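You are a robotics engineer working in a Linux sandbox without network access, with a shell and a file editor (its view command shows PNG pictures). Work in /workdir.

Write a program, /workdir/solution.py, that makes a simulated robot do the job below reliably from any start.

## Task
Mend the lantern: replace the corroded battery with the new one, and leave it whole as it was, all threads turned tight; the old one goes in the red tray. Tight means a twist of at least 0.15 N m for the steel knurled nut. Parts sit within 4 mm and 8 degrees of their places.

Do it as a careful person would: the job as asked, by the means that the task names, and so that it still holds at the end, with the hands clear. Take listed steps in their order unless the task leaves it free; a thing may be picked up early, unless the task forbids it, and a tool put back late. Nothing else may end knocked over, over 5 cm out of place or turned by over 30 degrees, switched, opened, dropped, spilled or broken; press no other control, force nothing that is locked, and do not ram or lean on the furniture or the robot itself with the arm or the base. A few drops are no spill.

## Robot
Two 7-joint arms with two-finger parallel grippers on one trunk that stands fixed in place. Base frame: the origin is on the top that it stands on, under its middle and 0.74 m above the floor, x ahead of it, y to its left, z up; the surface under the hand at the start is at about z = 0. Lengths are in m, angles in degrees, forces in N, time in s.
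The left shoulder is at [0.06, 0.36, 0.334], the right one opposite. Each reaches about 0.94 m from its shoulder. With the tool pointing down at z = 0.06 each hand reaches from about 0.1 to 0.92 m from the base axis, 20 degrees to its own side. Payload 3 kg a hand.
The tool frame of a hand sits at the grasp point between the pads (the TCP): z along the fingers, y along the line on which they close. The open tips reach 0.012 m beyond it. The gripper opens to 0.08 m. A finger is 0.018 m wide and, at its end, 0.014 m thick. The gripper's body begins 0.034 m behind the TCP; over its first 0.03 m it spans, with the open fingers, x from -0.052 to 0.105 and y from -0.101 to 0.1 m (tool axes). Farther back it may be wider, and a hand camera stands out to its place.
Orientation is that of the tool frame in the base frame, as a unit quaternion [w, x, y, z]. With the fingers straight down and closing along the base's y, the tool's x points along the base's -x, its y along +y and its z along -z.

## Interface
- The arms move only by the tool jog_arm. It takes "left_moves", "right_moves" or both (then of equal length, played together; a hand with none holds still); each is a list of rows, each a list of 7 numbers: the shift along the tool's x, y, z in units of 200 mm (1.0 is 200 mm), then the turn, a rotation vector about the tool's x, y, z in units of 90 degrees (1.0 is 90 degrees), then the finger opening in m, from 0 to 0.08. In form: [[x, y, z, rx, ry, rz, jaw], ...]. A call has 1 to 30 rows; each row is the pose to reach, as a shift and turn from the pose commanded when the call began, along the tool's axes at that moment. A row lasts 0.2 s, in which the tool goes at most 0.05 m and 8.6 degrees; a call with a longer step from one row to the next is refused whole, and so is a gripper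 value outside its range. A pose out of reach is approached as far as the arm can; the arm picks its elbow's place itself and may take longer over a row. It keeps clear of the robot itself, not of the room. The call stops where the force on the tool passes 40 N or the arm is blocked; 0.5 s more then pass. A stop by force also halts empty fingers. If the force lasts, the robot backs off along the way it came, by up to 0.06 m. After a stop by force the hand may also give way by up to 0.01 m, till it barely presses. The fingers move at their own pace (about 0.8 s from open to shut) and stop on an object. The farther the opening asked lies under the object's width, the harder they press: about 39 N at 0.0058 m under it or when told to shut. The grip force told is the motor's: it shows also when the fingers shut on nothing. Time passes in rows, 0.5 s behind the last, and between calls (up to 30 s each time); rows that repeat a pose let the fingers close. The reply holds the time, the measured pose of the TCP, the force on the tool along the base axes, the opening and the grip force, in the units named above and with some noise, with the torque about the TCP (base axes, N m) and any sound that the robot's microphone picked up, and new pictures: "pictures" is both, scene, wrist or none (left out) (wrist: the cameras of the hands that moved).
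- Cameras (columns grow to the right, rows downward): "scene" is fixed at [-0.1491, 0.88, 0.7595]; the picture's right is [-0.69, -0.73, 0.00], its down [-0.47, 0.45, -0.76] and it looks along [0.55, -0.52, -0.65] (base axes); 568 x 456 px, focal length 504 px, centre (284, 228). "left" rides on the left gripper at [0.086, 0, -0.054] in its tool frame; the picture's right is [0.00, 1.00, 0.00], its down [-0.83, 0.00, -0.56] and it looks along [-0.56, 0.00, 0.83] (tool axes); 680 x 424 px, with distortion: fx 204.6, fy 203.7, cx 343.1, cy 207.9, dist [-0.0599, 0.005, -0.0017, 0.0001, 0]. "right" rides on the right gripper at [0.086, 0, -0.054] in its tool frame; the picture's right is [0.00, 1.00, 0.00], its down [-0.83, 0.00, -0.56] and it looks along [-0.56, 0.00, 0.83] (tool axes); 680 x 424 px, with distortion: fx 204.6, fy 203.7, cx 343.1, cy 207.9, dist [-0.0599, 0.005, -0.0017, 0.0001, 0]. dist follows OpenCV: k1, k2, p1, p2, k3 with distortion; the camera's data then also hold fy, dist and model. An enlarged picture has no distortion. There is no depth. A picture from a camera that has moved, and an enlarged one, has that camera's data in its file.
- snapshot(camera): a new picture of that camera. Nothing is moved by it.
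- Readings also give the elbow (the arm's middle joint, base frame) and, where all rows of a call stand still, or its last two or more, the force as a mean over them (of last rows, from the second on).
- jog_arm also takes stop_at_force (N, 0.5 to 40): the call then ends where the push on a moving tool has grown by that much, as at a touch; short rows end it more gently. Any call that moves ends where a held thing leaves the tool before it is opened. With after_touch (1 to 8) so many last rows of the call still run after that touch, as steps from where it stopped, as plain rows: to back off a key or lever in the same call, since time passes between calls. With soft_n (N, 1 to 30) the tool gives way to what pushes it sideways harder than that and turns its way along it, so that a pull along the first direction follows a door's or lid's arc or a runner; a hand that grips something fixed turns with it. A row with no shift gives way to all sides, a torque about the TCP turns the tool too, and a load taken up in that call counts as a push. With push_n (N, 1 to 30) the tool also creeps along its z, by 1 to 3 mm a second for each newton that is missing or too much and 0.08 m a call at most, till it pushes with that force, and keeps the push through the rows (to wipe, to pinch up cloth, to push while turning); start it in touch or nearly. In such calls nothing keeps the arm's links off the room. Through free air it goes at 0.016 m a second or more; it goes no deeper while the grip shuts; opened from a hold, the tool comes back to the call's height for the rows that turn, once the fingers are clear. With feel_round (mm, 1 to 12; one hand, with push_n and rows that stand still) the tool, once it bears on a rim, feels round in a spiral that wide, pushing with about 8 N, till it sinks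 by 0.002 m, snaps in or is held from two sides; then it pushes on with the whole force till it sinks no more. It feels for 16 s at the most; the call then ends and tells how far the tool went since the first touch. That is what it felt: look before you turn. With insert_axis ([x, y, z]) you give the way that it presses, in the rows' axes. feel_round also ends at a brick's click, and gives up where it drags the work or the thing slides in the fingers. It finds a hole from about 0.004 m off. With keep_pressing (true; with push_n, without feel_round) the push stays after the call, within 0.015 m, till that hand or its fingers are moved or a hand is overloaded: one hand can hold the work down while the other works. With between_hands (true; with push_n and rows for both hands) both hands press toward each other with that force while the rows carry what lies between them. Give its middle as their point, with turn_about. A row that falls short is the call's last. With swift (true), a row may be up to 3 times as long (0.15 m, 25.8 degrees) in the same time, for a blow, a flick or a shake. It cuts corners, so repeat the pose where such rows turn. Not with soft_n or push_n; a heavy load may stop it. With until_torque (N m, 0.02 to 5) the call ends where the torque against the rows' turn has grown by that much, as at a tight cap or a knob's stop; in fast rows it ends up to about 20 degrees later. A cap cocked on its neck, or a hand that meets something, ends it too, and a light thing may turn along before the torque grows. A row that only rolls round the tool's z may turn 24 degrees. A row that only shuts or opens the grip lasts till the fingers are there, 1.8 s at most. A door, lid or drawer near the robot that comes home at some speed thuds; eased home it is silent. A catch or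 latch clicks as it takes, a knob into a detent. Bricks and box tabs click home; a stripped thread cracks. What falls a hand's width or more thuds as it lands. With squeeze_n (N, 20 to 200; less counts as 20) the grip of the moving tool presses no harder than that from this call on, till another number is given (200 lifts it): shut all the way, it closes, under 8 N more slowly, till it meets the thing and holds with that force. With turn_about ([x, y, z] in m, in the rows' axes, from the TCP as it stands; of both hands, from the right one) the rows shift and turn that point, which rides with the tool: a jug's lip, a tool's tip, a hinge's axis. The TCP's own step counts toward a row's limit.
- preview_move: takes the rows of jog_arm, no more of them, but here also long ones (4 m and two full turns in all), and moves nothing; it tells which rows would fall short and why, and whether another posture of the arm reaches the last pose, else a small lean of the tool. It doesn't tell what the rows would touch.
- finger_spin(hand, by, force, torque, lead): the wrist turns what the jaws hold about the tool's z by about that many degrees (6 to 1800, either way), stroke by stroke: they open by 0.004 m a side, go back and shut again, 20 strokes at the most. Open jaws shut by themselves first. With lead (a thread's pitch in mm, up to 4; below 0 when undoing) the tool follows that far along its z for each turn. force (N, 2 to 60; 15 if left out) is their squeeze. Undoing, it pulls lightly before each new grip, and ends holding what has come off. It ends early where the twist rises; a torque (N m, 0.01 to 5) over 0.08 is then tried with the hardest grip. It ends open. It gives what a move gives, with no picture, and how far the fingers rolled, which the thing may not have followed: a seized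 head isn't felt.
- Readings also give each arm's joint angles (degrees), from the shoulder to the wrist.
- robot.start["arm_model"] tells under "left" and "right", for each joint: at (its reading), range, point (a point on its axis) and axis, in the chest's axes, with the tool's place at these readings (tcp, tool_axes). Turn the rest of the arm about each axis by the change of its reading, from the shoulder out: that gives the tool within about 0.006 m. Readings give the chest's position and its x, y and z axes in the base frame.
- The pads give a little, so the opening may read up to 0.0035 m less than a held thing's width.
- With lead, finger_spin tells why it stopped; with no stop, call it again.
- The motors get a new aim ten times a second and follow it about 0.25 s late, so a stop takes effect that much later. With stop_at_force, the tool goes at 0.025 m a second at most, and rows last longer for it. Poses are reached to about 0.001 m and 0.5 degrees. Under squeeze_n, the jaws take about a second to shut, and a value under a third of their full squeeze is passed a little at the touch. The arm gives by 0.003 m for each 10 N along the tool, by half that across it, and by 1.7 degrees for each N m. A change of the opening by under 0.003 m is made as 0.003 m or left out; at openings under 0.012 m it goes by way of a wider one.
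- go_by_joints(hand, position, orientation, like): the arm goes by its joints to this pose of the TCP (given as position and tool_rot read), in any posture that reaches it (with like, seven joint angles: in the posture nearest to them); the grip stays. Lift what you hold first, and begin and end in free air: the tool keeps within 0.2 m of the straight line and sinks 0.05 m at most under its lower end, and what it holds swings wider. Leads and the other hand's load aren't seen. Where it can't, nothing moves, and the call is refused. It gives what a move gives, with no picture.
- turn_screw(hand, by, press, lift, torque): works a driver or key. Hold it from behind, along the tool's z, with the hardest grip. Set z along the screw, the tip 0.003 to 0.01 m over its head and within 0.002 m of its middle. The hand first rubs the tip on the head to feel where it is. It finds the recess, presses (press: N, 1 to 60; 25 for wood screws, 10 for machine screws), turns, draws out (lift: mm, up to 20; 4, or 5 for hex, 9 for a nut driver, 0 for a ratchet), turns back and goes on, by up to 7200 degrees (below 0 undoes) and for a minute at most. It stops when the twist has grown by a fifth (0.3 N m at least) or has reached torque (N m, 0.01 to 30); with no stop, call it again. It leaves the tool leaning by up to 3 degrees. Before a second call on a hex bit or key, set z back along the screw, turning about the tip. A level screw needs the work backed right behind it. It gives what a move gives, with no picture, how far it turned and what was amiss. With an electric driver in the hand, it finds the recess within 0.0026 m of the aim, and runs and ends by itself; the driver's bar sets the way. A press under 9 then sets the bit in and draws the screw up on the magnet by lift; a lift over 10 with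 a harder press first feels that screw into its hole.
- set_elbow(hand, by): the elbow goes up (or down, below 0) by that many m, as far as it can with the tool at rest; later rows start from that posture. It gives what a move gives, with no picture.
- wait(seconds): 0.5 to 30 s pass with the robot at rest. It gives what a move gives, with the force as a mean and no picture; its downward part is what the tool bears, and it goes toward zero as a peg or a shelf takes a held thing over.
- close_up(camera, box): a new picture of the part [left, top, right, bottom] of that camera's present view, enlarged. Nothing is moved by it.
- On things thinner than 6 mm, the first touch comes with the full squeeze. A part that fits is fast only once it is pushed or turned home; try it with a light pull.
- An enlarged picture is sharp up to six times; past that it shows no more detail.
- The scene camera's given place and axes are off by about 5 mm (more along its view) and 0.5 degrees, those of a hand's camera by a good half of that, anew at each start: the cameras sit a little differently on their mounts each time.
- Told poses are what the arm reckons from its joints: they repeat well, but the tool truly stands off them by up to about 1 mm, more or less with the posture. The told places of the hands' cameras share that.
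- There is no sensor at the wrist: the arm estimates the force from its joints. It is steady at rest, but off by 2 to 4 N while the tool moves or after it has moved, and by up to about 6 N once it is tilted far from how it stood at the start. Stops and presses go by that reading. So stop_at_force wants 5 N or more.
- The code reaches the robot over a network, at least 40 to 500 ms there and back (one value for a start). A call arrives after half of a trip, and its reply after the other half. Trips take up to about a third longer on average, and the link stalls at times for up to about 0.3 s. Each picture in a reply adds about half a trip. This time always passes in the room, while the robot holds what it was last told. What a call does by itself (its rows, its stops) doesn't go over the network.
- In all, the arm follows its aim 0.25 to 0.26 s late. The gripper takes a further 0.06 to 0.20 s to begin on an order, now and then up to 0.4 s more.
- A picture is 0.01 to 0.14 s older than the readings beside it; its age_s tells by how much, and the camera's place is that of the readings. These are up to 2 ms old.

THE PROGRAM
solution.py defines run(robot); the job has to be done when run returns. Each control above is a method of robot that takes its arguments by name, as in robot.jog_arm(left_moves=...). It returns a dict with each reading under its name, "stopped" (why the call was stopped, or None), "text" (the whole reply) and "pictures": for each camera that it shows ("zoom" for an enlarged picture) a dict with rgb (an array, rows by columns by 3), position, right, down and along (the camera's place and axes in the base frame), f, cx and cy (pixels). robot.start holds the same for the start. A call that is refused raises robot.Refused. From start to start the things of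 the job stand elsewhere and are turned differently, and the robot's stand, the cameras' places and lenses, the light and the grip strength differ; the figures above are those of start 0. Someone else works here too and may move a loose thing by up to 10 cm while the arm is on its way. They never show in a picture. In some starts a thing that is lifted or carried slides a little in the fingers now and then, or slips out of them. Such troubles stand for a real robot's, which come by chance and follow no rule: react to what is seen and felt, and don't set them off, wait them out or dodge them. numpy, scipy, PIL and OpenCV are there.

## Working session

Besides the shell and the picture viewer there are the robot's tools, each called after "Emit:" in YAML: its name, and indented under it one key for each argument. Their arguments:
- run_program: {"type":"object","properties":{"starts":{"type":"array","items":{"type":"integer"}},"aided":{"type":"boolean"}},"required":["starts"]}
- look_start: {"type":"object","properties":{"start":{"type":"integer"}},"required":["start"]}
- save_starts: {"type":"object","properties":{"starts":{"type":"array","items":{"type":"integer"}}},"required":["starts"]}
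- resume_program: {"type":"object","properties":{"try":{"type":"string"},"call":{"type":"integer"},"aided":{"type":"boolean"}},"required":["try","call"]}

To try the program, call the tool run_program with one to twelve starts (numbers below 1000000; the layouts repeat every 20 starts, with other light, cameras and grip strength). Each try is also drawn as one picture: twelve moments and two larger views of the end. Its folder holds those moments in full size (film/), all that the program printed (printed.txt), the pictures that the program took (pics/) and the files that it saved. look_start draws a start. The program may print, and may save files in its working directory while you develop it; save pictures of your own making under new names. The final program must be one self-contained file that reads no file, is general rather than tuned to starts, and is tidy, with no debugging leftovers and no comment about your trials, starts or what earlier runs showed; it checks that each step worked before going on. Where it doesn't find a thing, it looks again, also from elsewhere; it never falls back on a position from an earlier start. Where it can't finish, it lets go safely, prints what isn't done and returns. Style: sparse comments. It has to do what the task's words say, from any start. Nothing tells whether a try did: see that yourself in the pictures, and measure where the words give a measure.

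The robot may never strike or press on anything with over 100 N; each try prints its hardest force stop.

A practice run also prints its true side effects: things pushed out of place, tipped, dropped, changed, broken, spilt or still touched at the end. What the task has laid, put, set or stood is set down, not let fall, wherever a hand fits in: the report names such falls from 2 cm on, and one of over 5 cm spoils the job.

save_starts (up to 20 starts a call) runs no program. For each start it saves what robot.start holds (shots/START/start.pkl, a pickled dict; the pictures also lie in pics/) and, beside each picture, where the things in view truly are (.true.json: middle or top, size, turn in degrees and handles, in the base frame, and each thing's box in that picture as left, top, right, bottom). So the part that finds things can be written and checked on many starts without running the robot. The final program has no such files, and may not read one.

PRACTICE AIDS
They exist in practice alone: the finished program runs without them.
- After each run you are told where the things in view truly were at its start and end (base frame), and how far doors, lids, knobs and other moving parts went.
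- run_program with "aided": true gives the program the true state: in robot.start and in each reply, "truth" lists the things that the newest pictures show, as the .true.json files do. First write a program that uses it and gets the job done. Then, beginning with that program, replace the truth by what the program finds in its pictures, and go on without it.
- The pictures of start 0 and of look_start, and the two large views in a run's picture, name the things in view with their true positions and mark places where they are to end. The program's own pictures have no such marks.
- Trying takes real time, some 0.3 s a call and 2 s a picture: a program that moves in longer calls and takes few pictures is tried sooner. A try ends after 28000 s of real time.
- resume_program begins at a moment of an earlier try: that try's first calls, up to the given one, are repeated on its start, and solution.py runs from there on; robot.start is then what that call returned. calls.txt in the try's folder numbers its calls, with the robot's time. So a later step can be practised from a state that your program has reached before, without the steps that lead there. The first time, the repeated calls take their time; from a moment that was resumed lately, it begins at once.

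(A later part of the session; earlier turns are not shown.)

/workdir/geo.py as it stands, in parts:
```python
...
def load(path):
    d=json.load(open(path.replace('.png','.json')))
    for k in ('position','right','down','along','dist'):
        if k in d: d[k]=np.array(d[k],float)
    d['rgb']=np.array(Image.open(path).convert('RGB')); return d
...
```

View /workdir/v/b.png

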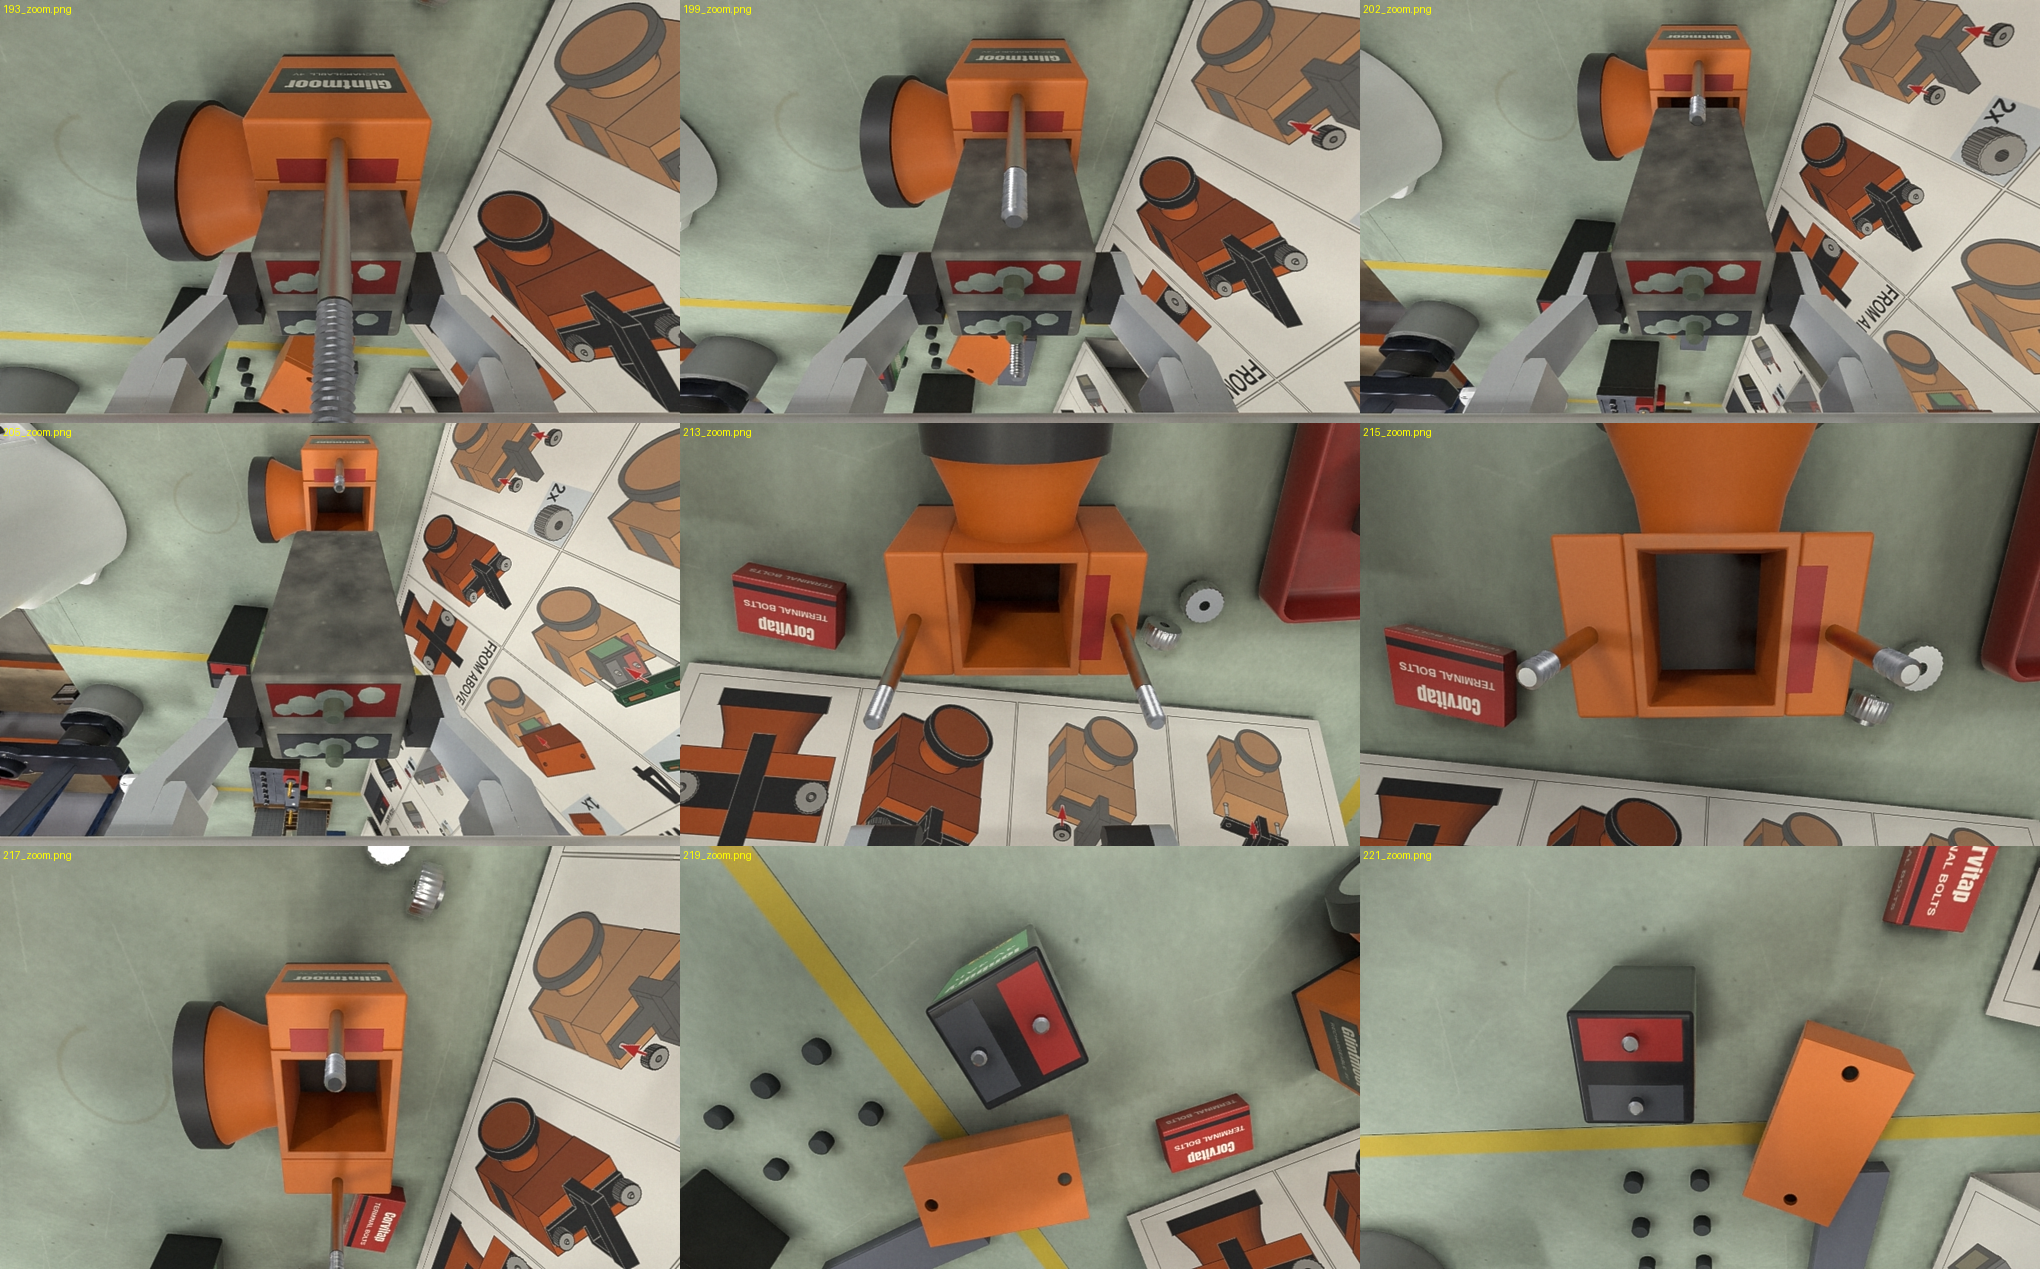

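```bash
cd /workdir; ls; ls runs; cat src/base0.py; cat kin.py ik.py geo.py mont.py
```

```text
geo.py
ik.py
kin.py
mont.py
pics
runs
shots
solution.py
src
start0
tab.py
v
002_start0
003_start0
004_start0
005_start0
006_start0
007_start0
008_start0
009_start0
010_start0
import numpy as np, cv2, pickle, time
from scipy.spatial.transform import Rotation as Rot

def quat_R(q):
    return Rot.from_quat([q[1], q[2], q[3], q[0]]).as_matrix()
def R_quat(R):
    q = Rot.from_matrix(R).as_quat(); return [q[3], q[0], q[1], q[2]]
def Rz(d): return Rot.from_euler('z', d, degrees=True).as_matrix()
def Ry(d): return Rot.from_euler('y', d, degrees=True).as_matrix()
def Rx(d): return Rot.from_euler('x', d, degrees=True).as_matrix()
DOWN = np.diag([-1., 1., -1.])
def down(yaw=0., pitch=0.):
    return Rz(yaw) @ Ry(pitch) @ DOWN

class Arm:
    def __init__(s, robot, hand):
        s.r, s.h = robot, hand
        s.take(robot.start); s.jaw = 0.08
    def take(s, rep):
        s.rep = rep
        s.p = np.array(rep[s.h + '_position'], float); s.R = quat_R(rep[s.h + '_tool_rot'])
        s.f = np.array(rep[s.h + '_ft_force']); s.t = np.array(rep[s.h + '_ft_torque']); s.w = rep[s.h + '_width']
        return rep
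    def rows(s, poses, jaw):
        out = []
        for p, R in poses:
            d = s.R.T @ (p - s.p) / 0.2
            r = Rot.from_matrix(s.R.T @ R).as_rotvec(degrees=True) / 90
            out.append([*map(float, d), *map(float, r), float(jaw)])
        return out
    def go(s, p=None, R=None, jaw=None, step=0.04, astep=8, hold=0, **kw):
        p = s.p if p is None else np.array(p, float); R = s.R if R is None else R
        if jaw is not None: s.jaw = jaw
        while True:
            rv = Rot.from_matrix(s.R.T @ R).as_rotvec()
            n = max(1, int(np.ceil(max(np.linalg.norm(p - s.p) / step, np.degrees(np.linalg.norm(rv)) / astep))))
            poses = [(s.p + (p - s.p) * k / n, s.R @ Rot.from_rotvec(rv * k / n).as_matrix()) for k in range(1, n + 1)]
            poses += [poses[-1]] * hold
            rep = s.take(s.r.jog_arm(**{s.h + '_moves': s.rows(poses[:30], s.jaw)}, **kw))
            if len(poses) <= 30 or rep['stopped']: return rep
    def show(s, tag=''):
        print(tag, 't=%.1f' % s.rep['time'], 'p', s.p.round(4), 'yaw %.1f' % np.degrees(np.arctan2(-s.R[0,1], s.R[1,1])), 'f', s.f, 'tq', s.t, 'w', s.w, 'g', s.rep[s.h+'_grip_force'], 'J', s.rep[s.h+'_joint angles'], 'STOP', s.rep['stopped'])

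def truth(rep, name):
    return [t for t in rep['truth'] if t['name'] == name]
def tshow(rep):
    for t in rep['truth']:
        if any(k in t['name'] for k in ('lantern', 'nut', 'contact', 'new bat', 'corroded', 'bar', 'board', 'bridge')) or t['name'] not in KNOWN:
            print('     ', t['name'], t.get('centre'), t.get('size'), t.get('yaw'), t.get('tilt'), t.get('foot_top_z'))
KNOWN = {'scrap tray','leaflet','long valve cover','red tray','refilled battery','rubber valve cap','red bolt carton','blue gauge carton','flat brown box inner wall','flat brown box right front ear','flat brown box wall top','flat brown box left front ear'}
def note(rep):
    for l in rep['text'].split('\n'):
        if not l.startswith(('time','left_','right_','chest')) and 'joints allow' not in l: print('    |', l)

def strokes(L, p, yaw, n, sign=1, amp=38, lead=0.001, opening=0.029):
    a0 = yaw - sign * amp
    p = np.array(p, float)
    L.go(p, down(a0), jaw=opening)
    while n > 0:
        L.p, L.R = p.copy(), down(a0)
        rows = []
        for s in range(min(3, n)):
            rows += L.rows([(p, down(a0))], 0.0)
            for j in (1, 2, 3, 4):
                p = p + [0, 0, sign * lead * amp / 2 / 360]
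                rows += L.rows([(p, down(a0 + sign * amp / 2 * j))], 0.0)
            rows += L.rows([(p, down(a0 + sign * amp * 2))], opening)
            for j in (3, 2, 1, 0):
                rows += L.rows([(p, down(a0 + sign * amp / 2 * j))], opening)
        n -= 3
        rep = L.take(L.r.jog_arm(**{L.h + '_moves': rows})); L.show(n); note(rep)
    return rep
import numpy as np, pickle
from scipy.spatial.transform import Rotation as Rot
d=pickle.load(open('/workdir/shots/0/start.pkl','rb'))
M=d['arm_model']['left']; chest=np.array(d['chest position'])
at=np.array(M['at']); P=np.array(M['point'])+chest; A=np.array(M['axis']); A/=np.linalg.norm(A,axis=1)[:,None]
lim=np.array(M['range'])
def fk(q):
    R=np.eye(3); t=np.zeros(3); pts=[]; ax=[]
    for i in range(7):
        pts.append(R@P[i]+t); ax.append(R@A[i])
        Ri=Rot.from_rotvec(A[i]*np.radians(q[i]-at[i])).as_matrix()
        t=R@(P[i]-Ri@P[i])+t; R=R@Ri
    return R@(np.array(M['tcp'])+chest)+t, R@np.array(M['tool_axes']).T, np.array(pts), np.array(ax)
if __name__=='__main__':
    np.set_printoptions(precision=4,suppress=True)
    for q in ([0,0,0,0,0,0,0],[0,0,0,90,0,90,0],[-69.4, -86.2, 66.3, 168.5, 66.1, 90.9, -64.7],[39.2, -78.1, -62.2, 173.8, -61.1, 80.9, -56.6]):
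        p,R,pts,ax=fk(q); print(q,p); print(R); print(pts); print(ax)
import numpy as np
from kin import fk, lim
from scipy.spatial.transform import Rotation as Rot
S=np.array([0.06,0.36,0.334])
def Rz(d): return Rot.from_euler('z', d, degrees=True).as_matrix()
def Ry(d): return Rot.from_euler('y', d, degrees=True).as_matrix()
DOWN=np.diag([-1.,1,-1])
def ik(p,R,q7):
    R6=R@Rz(q7); W=p+R6@np.array([0.088,0,-0.207]); v=W-S; d=np.linalg.norm(v)
    a=np.hypot(.316,.0825); b=np.hypot(.384,.0825); oa=np.arctan2(.0825,.316); ob=np.arctan2(.0825,.384)
    c=(a*a+b*b-d*d)/(2*a*b)
    if abs(c)>1: return []
    q4=np.pi-np.arccos(c)+oa+ob
    # in forearm frame: S relative to W
    e=np.array([.0825,0,-.384]); s=e+Ry(-np.degrees(q4))@np.array([-.0825,0,-.316]); vf=-s
    vl=R6.T@v
    h=np.hypot(vl[0],vl[2])
    if abs(vf[2])>h: return []
    out=[]
    for sg in (1,-1):
        ang=np.arctan2(vl[0],vl[2])+sg*np.arccos(vf[2]/h)
        q6=-np.degrees(ang); R5=R6@Ry(-q6)
        v5=R5.T@v
        q5=np.degrees(np.arctan2(v5[1],v5[0])-np.arctan2(vf[1],vf[0]))
        R4=R5@Rz(q5); R3=R4@Ry(-np.degrees(q4)); z=R3[:,2]
        for s2 in (1,-1):
            q2=s2*np.degrees(np.arccos(np.clip(z[2],-1,1))); q1=-np.degrees(np.arctan2(s2*z[1],s2*z[0]))
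            R2=Rz(-q1)@Ry(q2); X=R2.T@R3; q3=-np.degrees(np.arctan2(X[1,0],X[0,0]))
            q=np.array([q1,q2,q3,np.degrees(q4),q5,q6,q7]); q[:6]=(q[:6]+180)%360-180
            out.append(q)
    return out
def margin(q): return np.minimum(q-lim[:,0],lim[:,1]-q)
if __name__=='__main__':
    np.set_printoptions(precision=1,suppress=True,linewidth=200)
    p,R,_,_=fk([-69.4, -86.2, 66.3, 168.5, 66.1, 90.9, -64.7]); print(np.array(ik(p,R,-64.7)))
    for z in (0.01,0.06,0.1,0.14,0.18,0.22,0.26,0.3):
        print('z',z)
        for r in (0.14,0.16,0.18,0.20,0.22,0.24,0.26,0.28,0.30):
            best=None; ok=[]
            for q7 in range(-180,1,2):
                for q in ik(S*[1,1,0]+[r,0,z],DOWN,q7):
                    m=margin(q)[:6].min()
                    if m>0.5: ok.append(q7)
                    if best is None or m>best[0]: best=(m,q)
            print('  r',r,'%.1f'%best[0],best[1],(min(ok),max(ok)) if ok else None)
import json, numpy as np, cv2
from PIL import Image
def load(path):
    d=json.load(open(path.replace('.png','.json')))
    for k in ('position','right','down','along','dist'):
        if k in d: d[k]=np.array(d[k],float)
    d['rgb']=np.array(Image.open(path).convert('RGB')); return d
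def project(c,P):
    P=np.asarray(P,float)-c['position']; z=P@c['along']; x=P@c['right']/z; y=P@c['down']/z
    if 'dist' in c:
        k1,k2,p1,p2,k3=c['dist']; r=x*x+y*y; g=1+r*(k1+r*(k2+r*k3))
        x,y=x*g+2*p1*x*y+p2*(r+2*x*x),y*g+p1*(r+2*y*y)+2*p2*x*y
    uv=np.stack([c['cx']+c['f']*x,c['cy']+c.get('fy',c['f'])*y],-1)
    uv[z<=0.005]=-1e4
    return uv
def plane(c,o,ex,ey,nx,ny,res):
    i,j=np.meshgrid(np.arange(nx),np.arange(ny))
    P=np.array(o)+i[...,None]*res*np.array(ex)+j[...,None]*res*np.array(ey)
    uv=project(c,P).astype(np.float32)
    return cv2.remap(c['rgb'],uv[...,0],uv[...,1],cv2.INTER_CUBIC)
def grid(im,step):
    im=im.copy()
    for k in range(0,im.shape[1],step): im[::3,k]=(255,255,0)
    for k in range(0,im.shape[0],step): im[k,::3]=(255,255,0)
    return im
import sys
from PIL import Image, ImageDraw
def mont(files,out,cols=3,scale=1.0):
    ims=[Image.open(f).convert('RGB') for f in files]
    w=int(max(i.size[0] for i in ims)*scale);h=int(max(i.size[1] for i in ims)*scale)
    rows=(len(ims)+cols-1)//cols
    M=Image.new('RGB',(w*cols,h*rows))
    for k,(im,f) in enumerate(zip(ims,files)):
        im=im.resize((int(im.size[0]*scale),int(im.size[1]*scale)),Image.LANCZOS)
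        ImageDraw.Draw(im).text((3,3),'/'.join(f.split('/')[-3:]).replace('pics/',''),fill=(255,255,0))
        M.paste(im,((k%cols)*w,(k//cols)*h))
    M.save(out)
if __name__=='__main__':
    mont(sys.argv[4:],sys.argv[1],int(sys.argv[2]),float(sys.argv[3]))
```

View /workdir/start0/pics/000_scene.png

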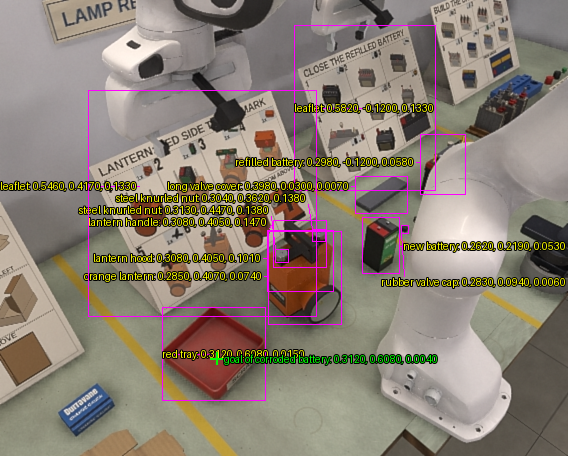

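View /workdir/start0/pics/000_left.png

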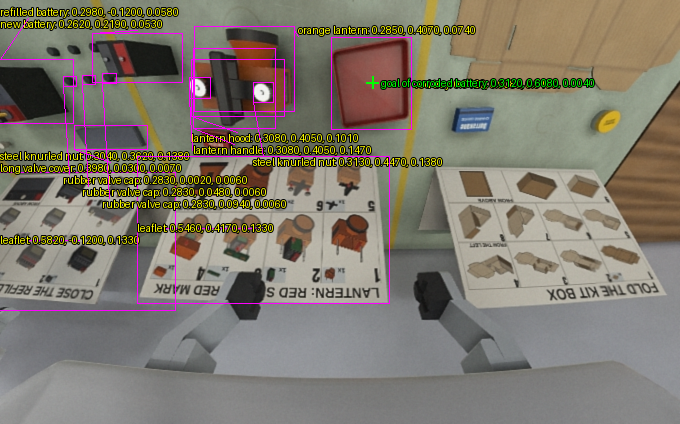

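```bash
cd /workdir; cat tab.py; python3 tab.py; cat shots/0/pics/*scene*.true.json 2>/dev/null | head -c 1500; ls shots/0 shots/0/pics; ls runs/010_start0 runs/010_start0/pics runs/009_start0/pics runs/008_start0/pics runs/007_start0/pics | grep -v json
```

```text
import json,pickle
for i in range(20):
    T={}
    for c in ('scene','left','right'):
        for t in json.load(open(f'shots/{i}/pics/000_{c}.true.json'))['things']:
            T[(t['name'],tuple(t.get('centre',t.get('top',[0]))))]=t
    d=pickle.load(open(f'shots/{i}/start.pkl','rb'))
    s=f'{i:2d} '
    for want in ('lantern hood','new battery','red tray','leaflet'):
      for (n,c),t in T.items():
        if n!=want or (n=='leaflet' and not 0.2<c[1]<0.6): continue
        s+=f"{n[-7:]} {c[0]:.3f} {c[1]:.3f} {t.get('yaw'):5.0f} | "
    print(s, {n for n,c in T}-{'lantern hood','new battery','red tray','leaflet','rubber valve cap','scrap tray','refilled battery','long valve cover','orange lantern','lantern handle','steel knurled nut','red bolt carton'})
    for t in T.values():
        if 'size' not in t: print(t)
 0 rn hood 0.308 0.405   -96 | battery 0.262 0.219   -92 | ed tray 0.312 0.608   -81 | leaflet 0.546 0.417   -90 |  set()
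 1 rn hood 0.254 0.403   -83 | battery 0.337 0.326   -90 | ed tray 0.235 0.641   -67 | leaflet 0.607 0.409   -94 |  set()
 2 rn hood 0.265 0.403   -49 | battery 0.257 0.217  -125 | ed tray 0.225 0.575  -121 | leaflet 0.581 0.401  -100 |  set()
 3 rn hood 0.290 0.383   -82 | battery 0.321 0.265  -101 | ed tray 0.208 0.582   -97 | leaflet 0.550 0.368   -92 |  set()
 4 rn hood 0.311 0.415   -99 | battery 0.325 0.298   -60 | ed tray 0.338 0.589  -122 | leaflet 0.613 0.321   -89 |  set()
 5 rn hood 0.261 0.354  -105 | battery 0.211 0.244   -85 | ed tray 0.202 0.636   -86 | leaflet 0.576 0.425   -81 |  set()
 6 rn hood 0.294 0.430   -78 | battery 0.308 0.284  -105 | ed tray 0.227 0.601  -122 | leaflet 0.584 0.364   -80 |  set()
 7 rn hood 0.288 0.403  -105 | battery 0.215 0.207  -133 | ed tray 0.333 0.610  -111 | leaflet 0.604 0.443   -83 |  set()
 8 rn hood 0.319 0.426   -79 | battery 0.202 0.277  -124 | ed tray 0.207 0.607   -90 | leaflet 0.608 0.339   -84 |  set()
 9 rn hood 0.287 0.371  -107 | battery 0.175 0.246   -67 | ed tray 0.207 0.583   -84 | leaflet 0.606 0.428   -93 |  set()
10 rn hood 0.282 0.397   -69 | battery 0.297 0.268   -93 | ed tray 0.275 0.571  -110 | leaflet 0.591 0.383   -83 |  set()
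11 rn hood 0.309 0.372   -81 | battery 0.252 0.224  -111 | ed tray 0.324 0.636  -121 | leaflet 0.586 0.407   -96 |  {'flat brown box right front ear', 'blue gauge carton'}
{'name': 'flat brown box right front ear', 'centre': [0.288, 0.821, 0.002], 'handles': [[0.283, 0.798, 0.002]], 'moves': 'turns', 'axis': [-1.0, 0.0, 0.0], 'pivot': [0.288, 0.85, 0.002], 'now': -0.0, 'shut_open': [90.0, 0.0]}
12 rn hood 0.321 0.417   -79 | battery 0.331 0.223   -84 | ed tray 0.295 0.578   -67 | leaflet 0.549 0.468   -91 |  set()
13 rn hood 0.309 0.422   -92 | battery 0.234 0.224   -85 | ed tray 0.151 0.612   -69 | leaflet 0.583 0.346   -90 |  set()
14 rn hood 0.295 0.409   -89 | battery 0.196 0.293   -72 | ed tray 0.187 0.575   -71 | leaflet 0.601 0.381   -96 |  set()
15 rn hood 0.251 0.396   -63 | battery 0.210 0.269   -88 | leaflet 0.593 0.418   -88 |  {'flat brown box inner wall', 'flat brown box left front ear', 'flat brown box wall top'}
{'name': 'flat brown box left front ear', 'centre': [0.078, 0.821, 0.002], 'handles': [[0.088, 0.798, 0.002]], 'moves': 'turns', 'axis': [-1.0, 0.0, 0.0], 'pivot': [0.077, 0.85, 0.002], 'now': -0.0, 'shut_open': [90.0, 0.0]}
{'name': 'flat brown box inner wall', 'centre': [0.183, 0.77, 0.002], 'handles': [[0.183, 0.755, 0.002]], 'moves': 'turns', 'axis': [-1.0, 0.0, 0.0], 'pivot': [0.183, 0.793, 0.002], 'now': 0.0, 'shut_open': [90.0, 0.0]}
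{'name': 'flat brown box wall top', 'centre': [0.183, 0.796, 0.002], 'moves': 'turns', 'axis': [-1.0, 0.0, 0.0], 'pivot': [0.183, 0.8, 0.002], 'now': -0.0, 'shut_open': [90.0, 0.0]}
16 rn hood 0.297 0.359  -109 | battery 0.265 0.213   -88 | ed tray 0.303 0.580   -56 | leaflet 0.607 0.396   -86 |  set()
17 rn hood 0.264 0.411   -98 | battery 0.216 0.307   -78 | ed tray 0.247 0.627   -61 | leaflet 0.567 0.328   -96 |  set()
18 rn hood 0.268 0.362   -71 | battery 0.276 0.231  -122 | ed tray 0.302 0.508   -89 | leaflet 0.604 0.448   -92 |  set()
19 rn hood 0.258 0.381   -84 | battery 0.209 0.224  -120 | ed tray 0.272 0.555   -92 | leaflet 0.570 0.365   -85 |  set()
{"time_s": 0.0, "things": [{"name": "orange lantern", "centre": [0.285, 0.407, 0.074], "size": [0.104, 0.104, 0.147], "yaw": -96.0, "tilt": 0, "foot_top_z": [0.0, 0.147], "box": [268, 231, 341, 324]}, {"name": "new battery", "centre": [0.262, 0.219, 0.053], "size": [0.047, 0.047, 0.106], "yaw": -92.0, "tilt": 0, "foot_top_z": [0.0, 0.106], "box": [362, 217, 399, 273]}, {"name": "lantern hood", "centre": [0.308, 0.405, 0.101], "size": [0.106, 0.058, 0.047], "yaw": -96.0, "tilt": 0, "foot_top_z": [0.078, 0.125], "box": [267, 230, 333, 291]}, {"name": "lantern handle", "centre": [0.308, 0.405, 0.147], "size": [0.104, 0.084, 0.044], "yaw": -96.0, "tilt": 0, "foot_top_z": [0.125, 0.169], "box": [273, 220, 326, 267]}, {"name": "steel knurled nut", "centre": [0.313, 0.447, 0.138], "size": [0.022, 0.022, 0.014], "yaw": -96.0, "tilt": 0, "foot_top_z": [0.131, 0.145], "box": [275, 249, 288, 262]}, {"name": "steel knurled nut", "centre": [0.304, 0.362, 0.138], "size": [0.022, 0.022, 0.014], "yaw": -96.0, "tilt": 0, "foot_top_z": [0.131, 0.145], "box": [312, 229, 325, 241]}, {"name": "scrap tray", "top": [0.312, 0.608, 0.004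], "size": [0.124, 0.124], "yaw": -81.0}, {"name": "leaflet", "centre": [0.582, -0.12, 0.133], "size": [0.42, 0.193, 0.265], "yaw": -90.0, "tilt": 0, "foot_top_z": [0.0, 0.265], "box": [294, 25, 435, 190]}, {"name": "long valve cover", "centre": [0.398, 0.03, 0.007], "size": [0.147, 0.044, 0.015], "yaw": -90.0, "tilt": 0, "foot_top_z": [0.0, 0.015], "box": [355, 176, shots/0:
pics
start.pkl

shots/0/pics:
000_left.json
000_left.png
000_left.true.json
000_right.json
000_right.png
000_right.true.json
000_scene.json
000_scene.png
000_scene.true.json
runs/007_start0/pics:
064_zoom.png
069_left.png
102_left.png
103_left.png
105_zoom.png
109_zoom.png
112_left.png
112_scene.png
114_zoom.png

runs/008_start0/pics:
119_left.png
123_left.png
123_scene.png
124_left.png
125_left.png
126_zoom.png
127_left.png
128_zoom.png
132_zoom.png
138_left.png
138_scene.png
140_zoom.png
141_left.png
141_scene.png
142_left.png
142_scene.png
145_left.png
146_left.png
146_scene.png
147_zoom.png
148_left.png
149_zoom.png
150_left.png
151_zoom.png

runs/009_start0/pics:
153_left.png
157_zoom.png
160_left.png
162_zoom.png
172_left.png
172_scene.png
174_left.png
174_scene.png
175_zoom.png
176_left.png
177_zoom.png
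178_left.png
178_scene.png
179_right.png
180_zoom.png
181_left.png
181_scene.png
182_right.png
183_zoom.png
185_left.png
186_zoom.png

runs/010_start0:
calls.txt
film
film.png
pics
printed.txt
solution.py

runs/010_start0/pics:
188_left.png
193_zoom.png
196_left.png
199_zoom.png
200_left.png
202_zoom.png
203_left.png
205_zoom.png
211_left.png
211_scene.png
212_left.png
212_scene.png
213_zoom.png
214_left.png
215_zoom.png
216_left.png
217_zoom.png
218_left.png
219_zoom.png
220_left.png
221_zoom.png
```

```bash
cd /workdir; python3 - <<'E'
import pickle,numpy as np
d=pickle.load(open('shots/0/start.pkl','rb'))
print(d.keys())
for h in ('left','right'):
    M=d['arm_model'][h]
    for k,v in M.items(): print(h,k,np.round(v,4).tolist())
print(d['text'])
for s in range(20):
    d=pickle.load(open(f'shots/{s}/start.pkl','rb'))
    print(s,d['chest position'],np.round(d['chest axes'][0],4),np.round(np.array(d['arm_model']['left']['point'][0])+d['chest position'],4),np.round(np.array(d['arm_model']['right']['point'][0])+d['chest position'],4),d['pictures']['scene']['position'],d['pictures']['left']['f'])
E
```

```text
dict_keys(['stopped', 'text', 'time', 'left_position', 'left_tool_rot', 'left_ft_force', 'left_ft_torque', 'left_width', 'left_grip_force', 'left_joint angles', 'left_elbow', 'right_position', 'right_tool_rot', 'right_ft_force', 'right_ft_torque', 'right_width', 'right_grip_force', 'right_joint angles', 'right_elbow', 'chest position', 'chest axes', 'pictures', 'arm_model'])
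left at [-25.29, -33.12, -4.69, 141.48, -2.69, 71.51, -28.31]
left range [[-164.0, 164.0], [-99.0, 99.0], [-164.0, 164.0], [6.0, 174.0], [-164.0, 164.0], [-33.0, 179.0], [-209.0, 119.0]]
left point [[0.06, 0.36, 0.0], [0.06, 0.36, 0.0], [-0.0961, 0.2863, 0.2647], [-0.0367, 0.3218, 0.3096], [0.3049, 0.5106, 0.2664], [0.3049, 0.5106, 0.2664], [0.3825, 0.5525, 0.1595]]
left axis [[0.0, 0.0, -1.0], [-0.4271, 0.9042, 0.0], [0.4941, 0.2334, -0.8375], [-0.4876, 0.8719, -0.0447], [-0.8349, -0.4507, 0.316], [-0.4751, 0.88, -0.0002], [-0.0011, -0.0004, 1.0]]Traceback (most recent call last):
  File "<stdin>", line 6, in <module>
    return _wrapfunc(a, 'round', decimals=decimals, out=out)
    return _wrapit(obj, method, *args, **kwds)
    result = getattr(arr, method)(*args, **kwds)
numpy._core._exceptions._UFuncOutputCastingError: Cannot cast ufunc 'multiply' output from dtype('float64') to dtype('bool') with casting rule 'same_kind'
```

```bash
cd /workdir; python3 - <<'E'
import pickle,numpy as np
d=pickle.load(open('shots/0/start.pkl','rb'))
for h in ('left','right'):
    M=d['arm_model'][h]
    for k,v in M.items(): print(h,k,v)
print(d['text'])
for s in range(20):
    d=pickle.load(open(f'shots/{s}/start.pkl','rb'))
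    print(s,d['chest position'],np.round(d['chest axes'][0],4),np.round(np.array(d['arm_model']['left']['point'][0]),4),np.round(np.array(d['arm_model']['right']['point'][0]),4),np.round(d['pictures']['scene']['position'],3),d['pictures']['left']['f'])
E
python3 mont.py v/m_all.png 4 0.75 $(for i in 0 1 2 4 5 9 13 14 15 17 18 19; do echo shots/$i/pics/000_scene.png; done)
```

```text
left at [-25.29, -33.12, -4.69, 141.48, -2.69, 71.51, -28.31]
left range [[-164.0, 164.0], [-99.0, 99.0], [-164.0, 164.0], [6.0, 174.0], [-164.0, 164.0], [-33.0, 179.0], [-209.0, 119.0]]
left point [[0.06, 0.36, 0.0], [0.06, 0.36, 0.0], [-0.0961, 0.2863, 0.2647], [-0.0367, 0.3218, 0.3096], [0.3049, 0.5106, 0.2664], [0.3049, 0.5106, 0.2664], [0.3825, 0.5525, 0.1595]]
left axis [[0.0, 0.0, -1.0], [-0.4271, 0.9042, 0.0], [0.4941, 0.2334, -0.8375], [-0.4876, 0.8719, -0.0447], [-0.8349, -0.4507, 0.316], [-0.4751, 0.88, -0.0002], [-0.0011, -0.0004, 1.0]]
left slides [False, False, False, False, False, False, False]
left tcp [0.3826, 0.5525, 0.0595]
left tool_axes [[-1.0, -0.0009, -0.0011], [-0.0009, 1.0, 0.0004], [0.0011, 0.0004, -1.0]]
right at [31.58, 13.46, 4.78, 100.84, -1.27, 65.76, 36.77]
right range [[-164.0, 164.0], [-99.0, 99.0], [-164.0, 164.0], [6.0, 174.0], [-164.0, 164.0], [-33.0, 179.0], [-209.0, 119.0]]
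right point [[0.06, -0.36, 0.0], [0.06, -0.36, 0.0], [0.1227, -0.3215, 0.3074], [0.1872, -0.2737, 0.2882], [0.496, -0.0455, 0.2057], [0.496, -0.0455, 0.2057], [0.5665, 0.0071, 0.0986]]
right axis [[0.0, 0.0, 1.0], [-0.5236, 0.8519, 0.0], [0.1983, 0.1219, 0.9725], [-0.5909, 0.8065, 0.0194], [0.7307, 0.5453, -0.4108], [-0.5984, 0.8012, -0.0009], [0.0003, -0.0008, -1.0]]
right slides [False, False, False, False, False, False, False]
right tcp [0.5666, 0.007, -0.0014]
right tool_axes [[-1.0, 0.0002, -0.0003], [0.0002, 1.0, -0.0008], [0.0003, -0.0008, -1.0]]
time: 0.0
left_position: [0.3826, 0.5524, 0.3935]
left_tool_rot: [0.001, -0.001, 1.0, 0.0]
left_ft_force: [0.0, 0.0, 0.0]
left_ft_torque: [0.0, 0.0, -0.01]
left_width: 0.08
left_grip_force: 0.0
left_joint angles: [-25.3, -33.1, -4.7, 141.5, -2.7, 71.5, -28.3]
left_elbow: [-0.037, 0.3219, 0.6439]
right_position: [0.5664, 0.0074, 0.3326]
right_tool_rot: [0.0, 0.0, 1.0, 0.0]
right_ft_force: [0.1, 0.1, 0.2]
right_ft_torque: [-0.02, 0.01, 0.0]
right_width: 0.08
right_grip_force: 0.0
right_joint angles: [31.6, 13.5, 4.8, 100.8, -1.3, 65.8, 36.8]
right_elbow: [0.1871, -0.2741, 0.6219]
chest position: [0.0001, 0.0, 0.3341]
chest axes: [[1.0, 0.0004, 0.0], [-0.0004, 1.0, 0.0], [0.0, 0.0, 1.0]]
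0 [0.0001, 0.0, 0.3341] [1.e+00 4.e-04 0.e+00] [0.06 0.36 0.  ] [ 0.06 -0.36  0.  ] [-0.149  0.88   0.76 ] 204.6
1 [-0.0001, -0.0, 0.3338] [1.e+00 4.e-04 0.e+00] [0.06 0.36 0.  ] [ 0.06 -0.36  0.  ] [-0.232  0.961  0.672] 204.6
2 [-0.0001, -0.0, 0.334] [1. 0. 0.] [0.06 0.36 0.  ] [ 0.06 -0.36  0.  ] [-0.187  1.264  0.95 ] 204.6
3 [0.0, -0.0, 0.3339] [1.e+00 4.e-04 0.e+00] [0.06 0.36 0.  ] [ 0.06 -0.36  0.  ] [-0.134  0.939  0.733] 204.6
4 [0.0, 0.0, 0.3339] [1. 0. 0.] [0.06 0.36 0.  ] [ 0.06 -0.36  0.  ] [-0.029  0.875  0.854] 204.6
5 [-0.0001, 0.0001, 0.3339] [1.e+00 4.e-04 0.e+00] [0.06 0.36 0.  ] [ 0.06 -0.36  0.  ] [-0.118  0.865  0.896] 204.6
6 [-0.0, -0.0, 0.334] [1.e+00 4.e-04 0.e+00] [0.06 0.36 0.  ] [ 0.06 -0.36  0.  ] [-0.174  0.969  0.72 ] 204.6
7 [-0.0002, 0.0, 0.3341] [1. 0. 0.] [0.06 0.36 0.  ] [ 0.06 -0.36  0.  ] [-0.006  0.811  0.924] 204.6
8 [-0.0, -0.0, 0.3341] [1.e+00 4.e-04 0.e+00] [0.06 0.36 0.  ] [ 0.06 -0.36  0.  ] [-0.154  0.945  0.758] 204.6
9 [-0.0001, -0.0002, 0.3341] [1.e+00 4.e-04 0.e+00] [0.06 0.36 0.  ] [ 0.06 -0.36  0.  ] [-0.111  1.008  0.682] 204.6
10 [0.0001, 0.0, 0.334] [1. 0. 0.] [0.06 0.36 0.  ] [ 0.06 -0.36  0.  ] [-0.273 -0.569  0.787] 204.6
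11 [-0.0001, -0.0, 0.3341] [1.e+00 4.e-04 0.e+00] [0.06 0.36 0.  ] [ 0.06 -0.36  0.  ] [0.098 0.962 0.852] 204.6
12 [-0.0001, -0.0001, 0.334] [1.e+00 4.e-04 0.e+00] [0.06 0.36 0.  ] [ 0.06 -0.36  0.  ] [-0.177 -0.127  1.183] 204.6
13 [0.0001, 0.0, 0.334] [1. 0. 0.] [0.06 0.36 0.  ] [ 0.06 -0.36  0.  ] [-0.165  1.018  0.736] 204.6
14 [-0.0001, -0.0001, 0.334] [1.e+00 4.e-04 0.e+00] [0.06 0.36 0.  ] [ 0.06 -0.36  0.  ] [0.031 1.059 0.708] 204.6
15 [-0.0001, 0.0001, 0.3338] [1. 0. 0.] [0.06 0.36 0.  ] [ 0.06 -0.36  0.  ] [ 0.048 -0.211  0.817] 204.6
16 [0.0001, -0.0002, 0.334] [1.e+00 4.e-04 0.e+00] [0.06 0.36 0.  ] [ 0.06 -0.36  0.  ] [-0.26   0.969  1.11 ] 204.6
17 [-0.0001, 0.0, 0.3339] [1.e+00 4.e-04 0.e+00] [0.06 0.36 0.  ] [ 0.06 -0.36  0.  ] [-0.011  0.954  0.852] 204.6
18 [0.0, 0.0001, 0.3341] [1.e+00 4.e-04 0.e+00] [0.06 0.36 0.  ] [ 0.06 -0.36  0.  ] [-0.105 -0.329  0.648] 204.6
19 [-0.0001, -0.0, 0.3339] [1.e+00 4.e-04 0.e+00] [0.06 0.36 0.  ] [ 0.06 -0.36  0.  ] [-0.121  0.905  0.735] 204.6
```

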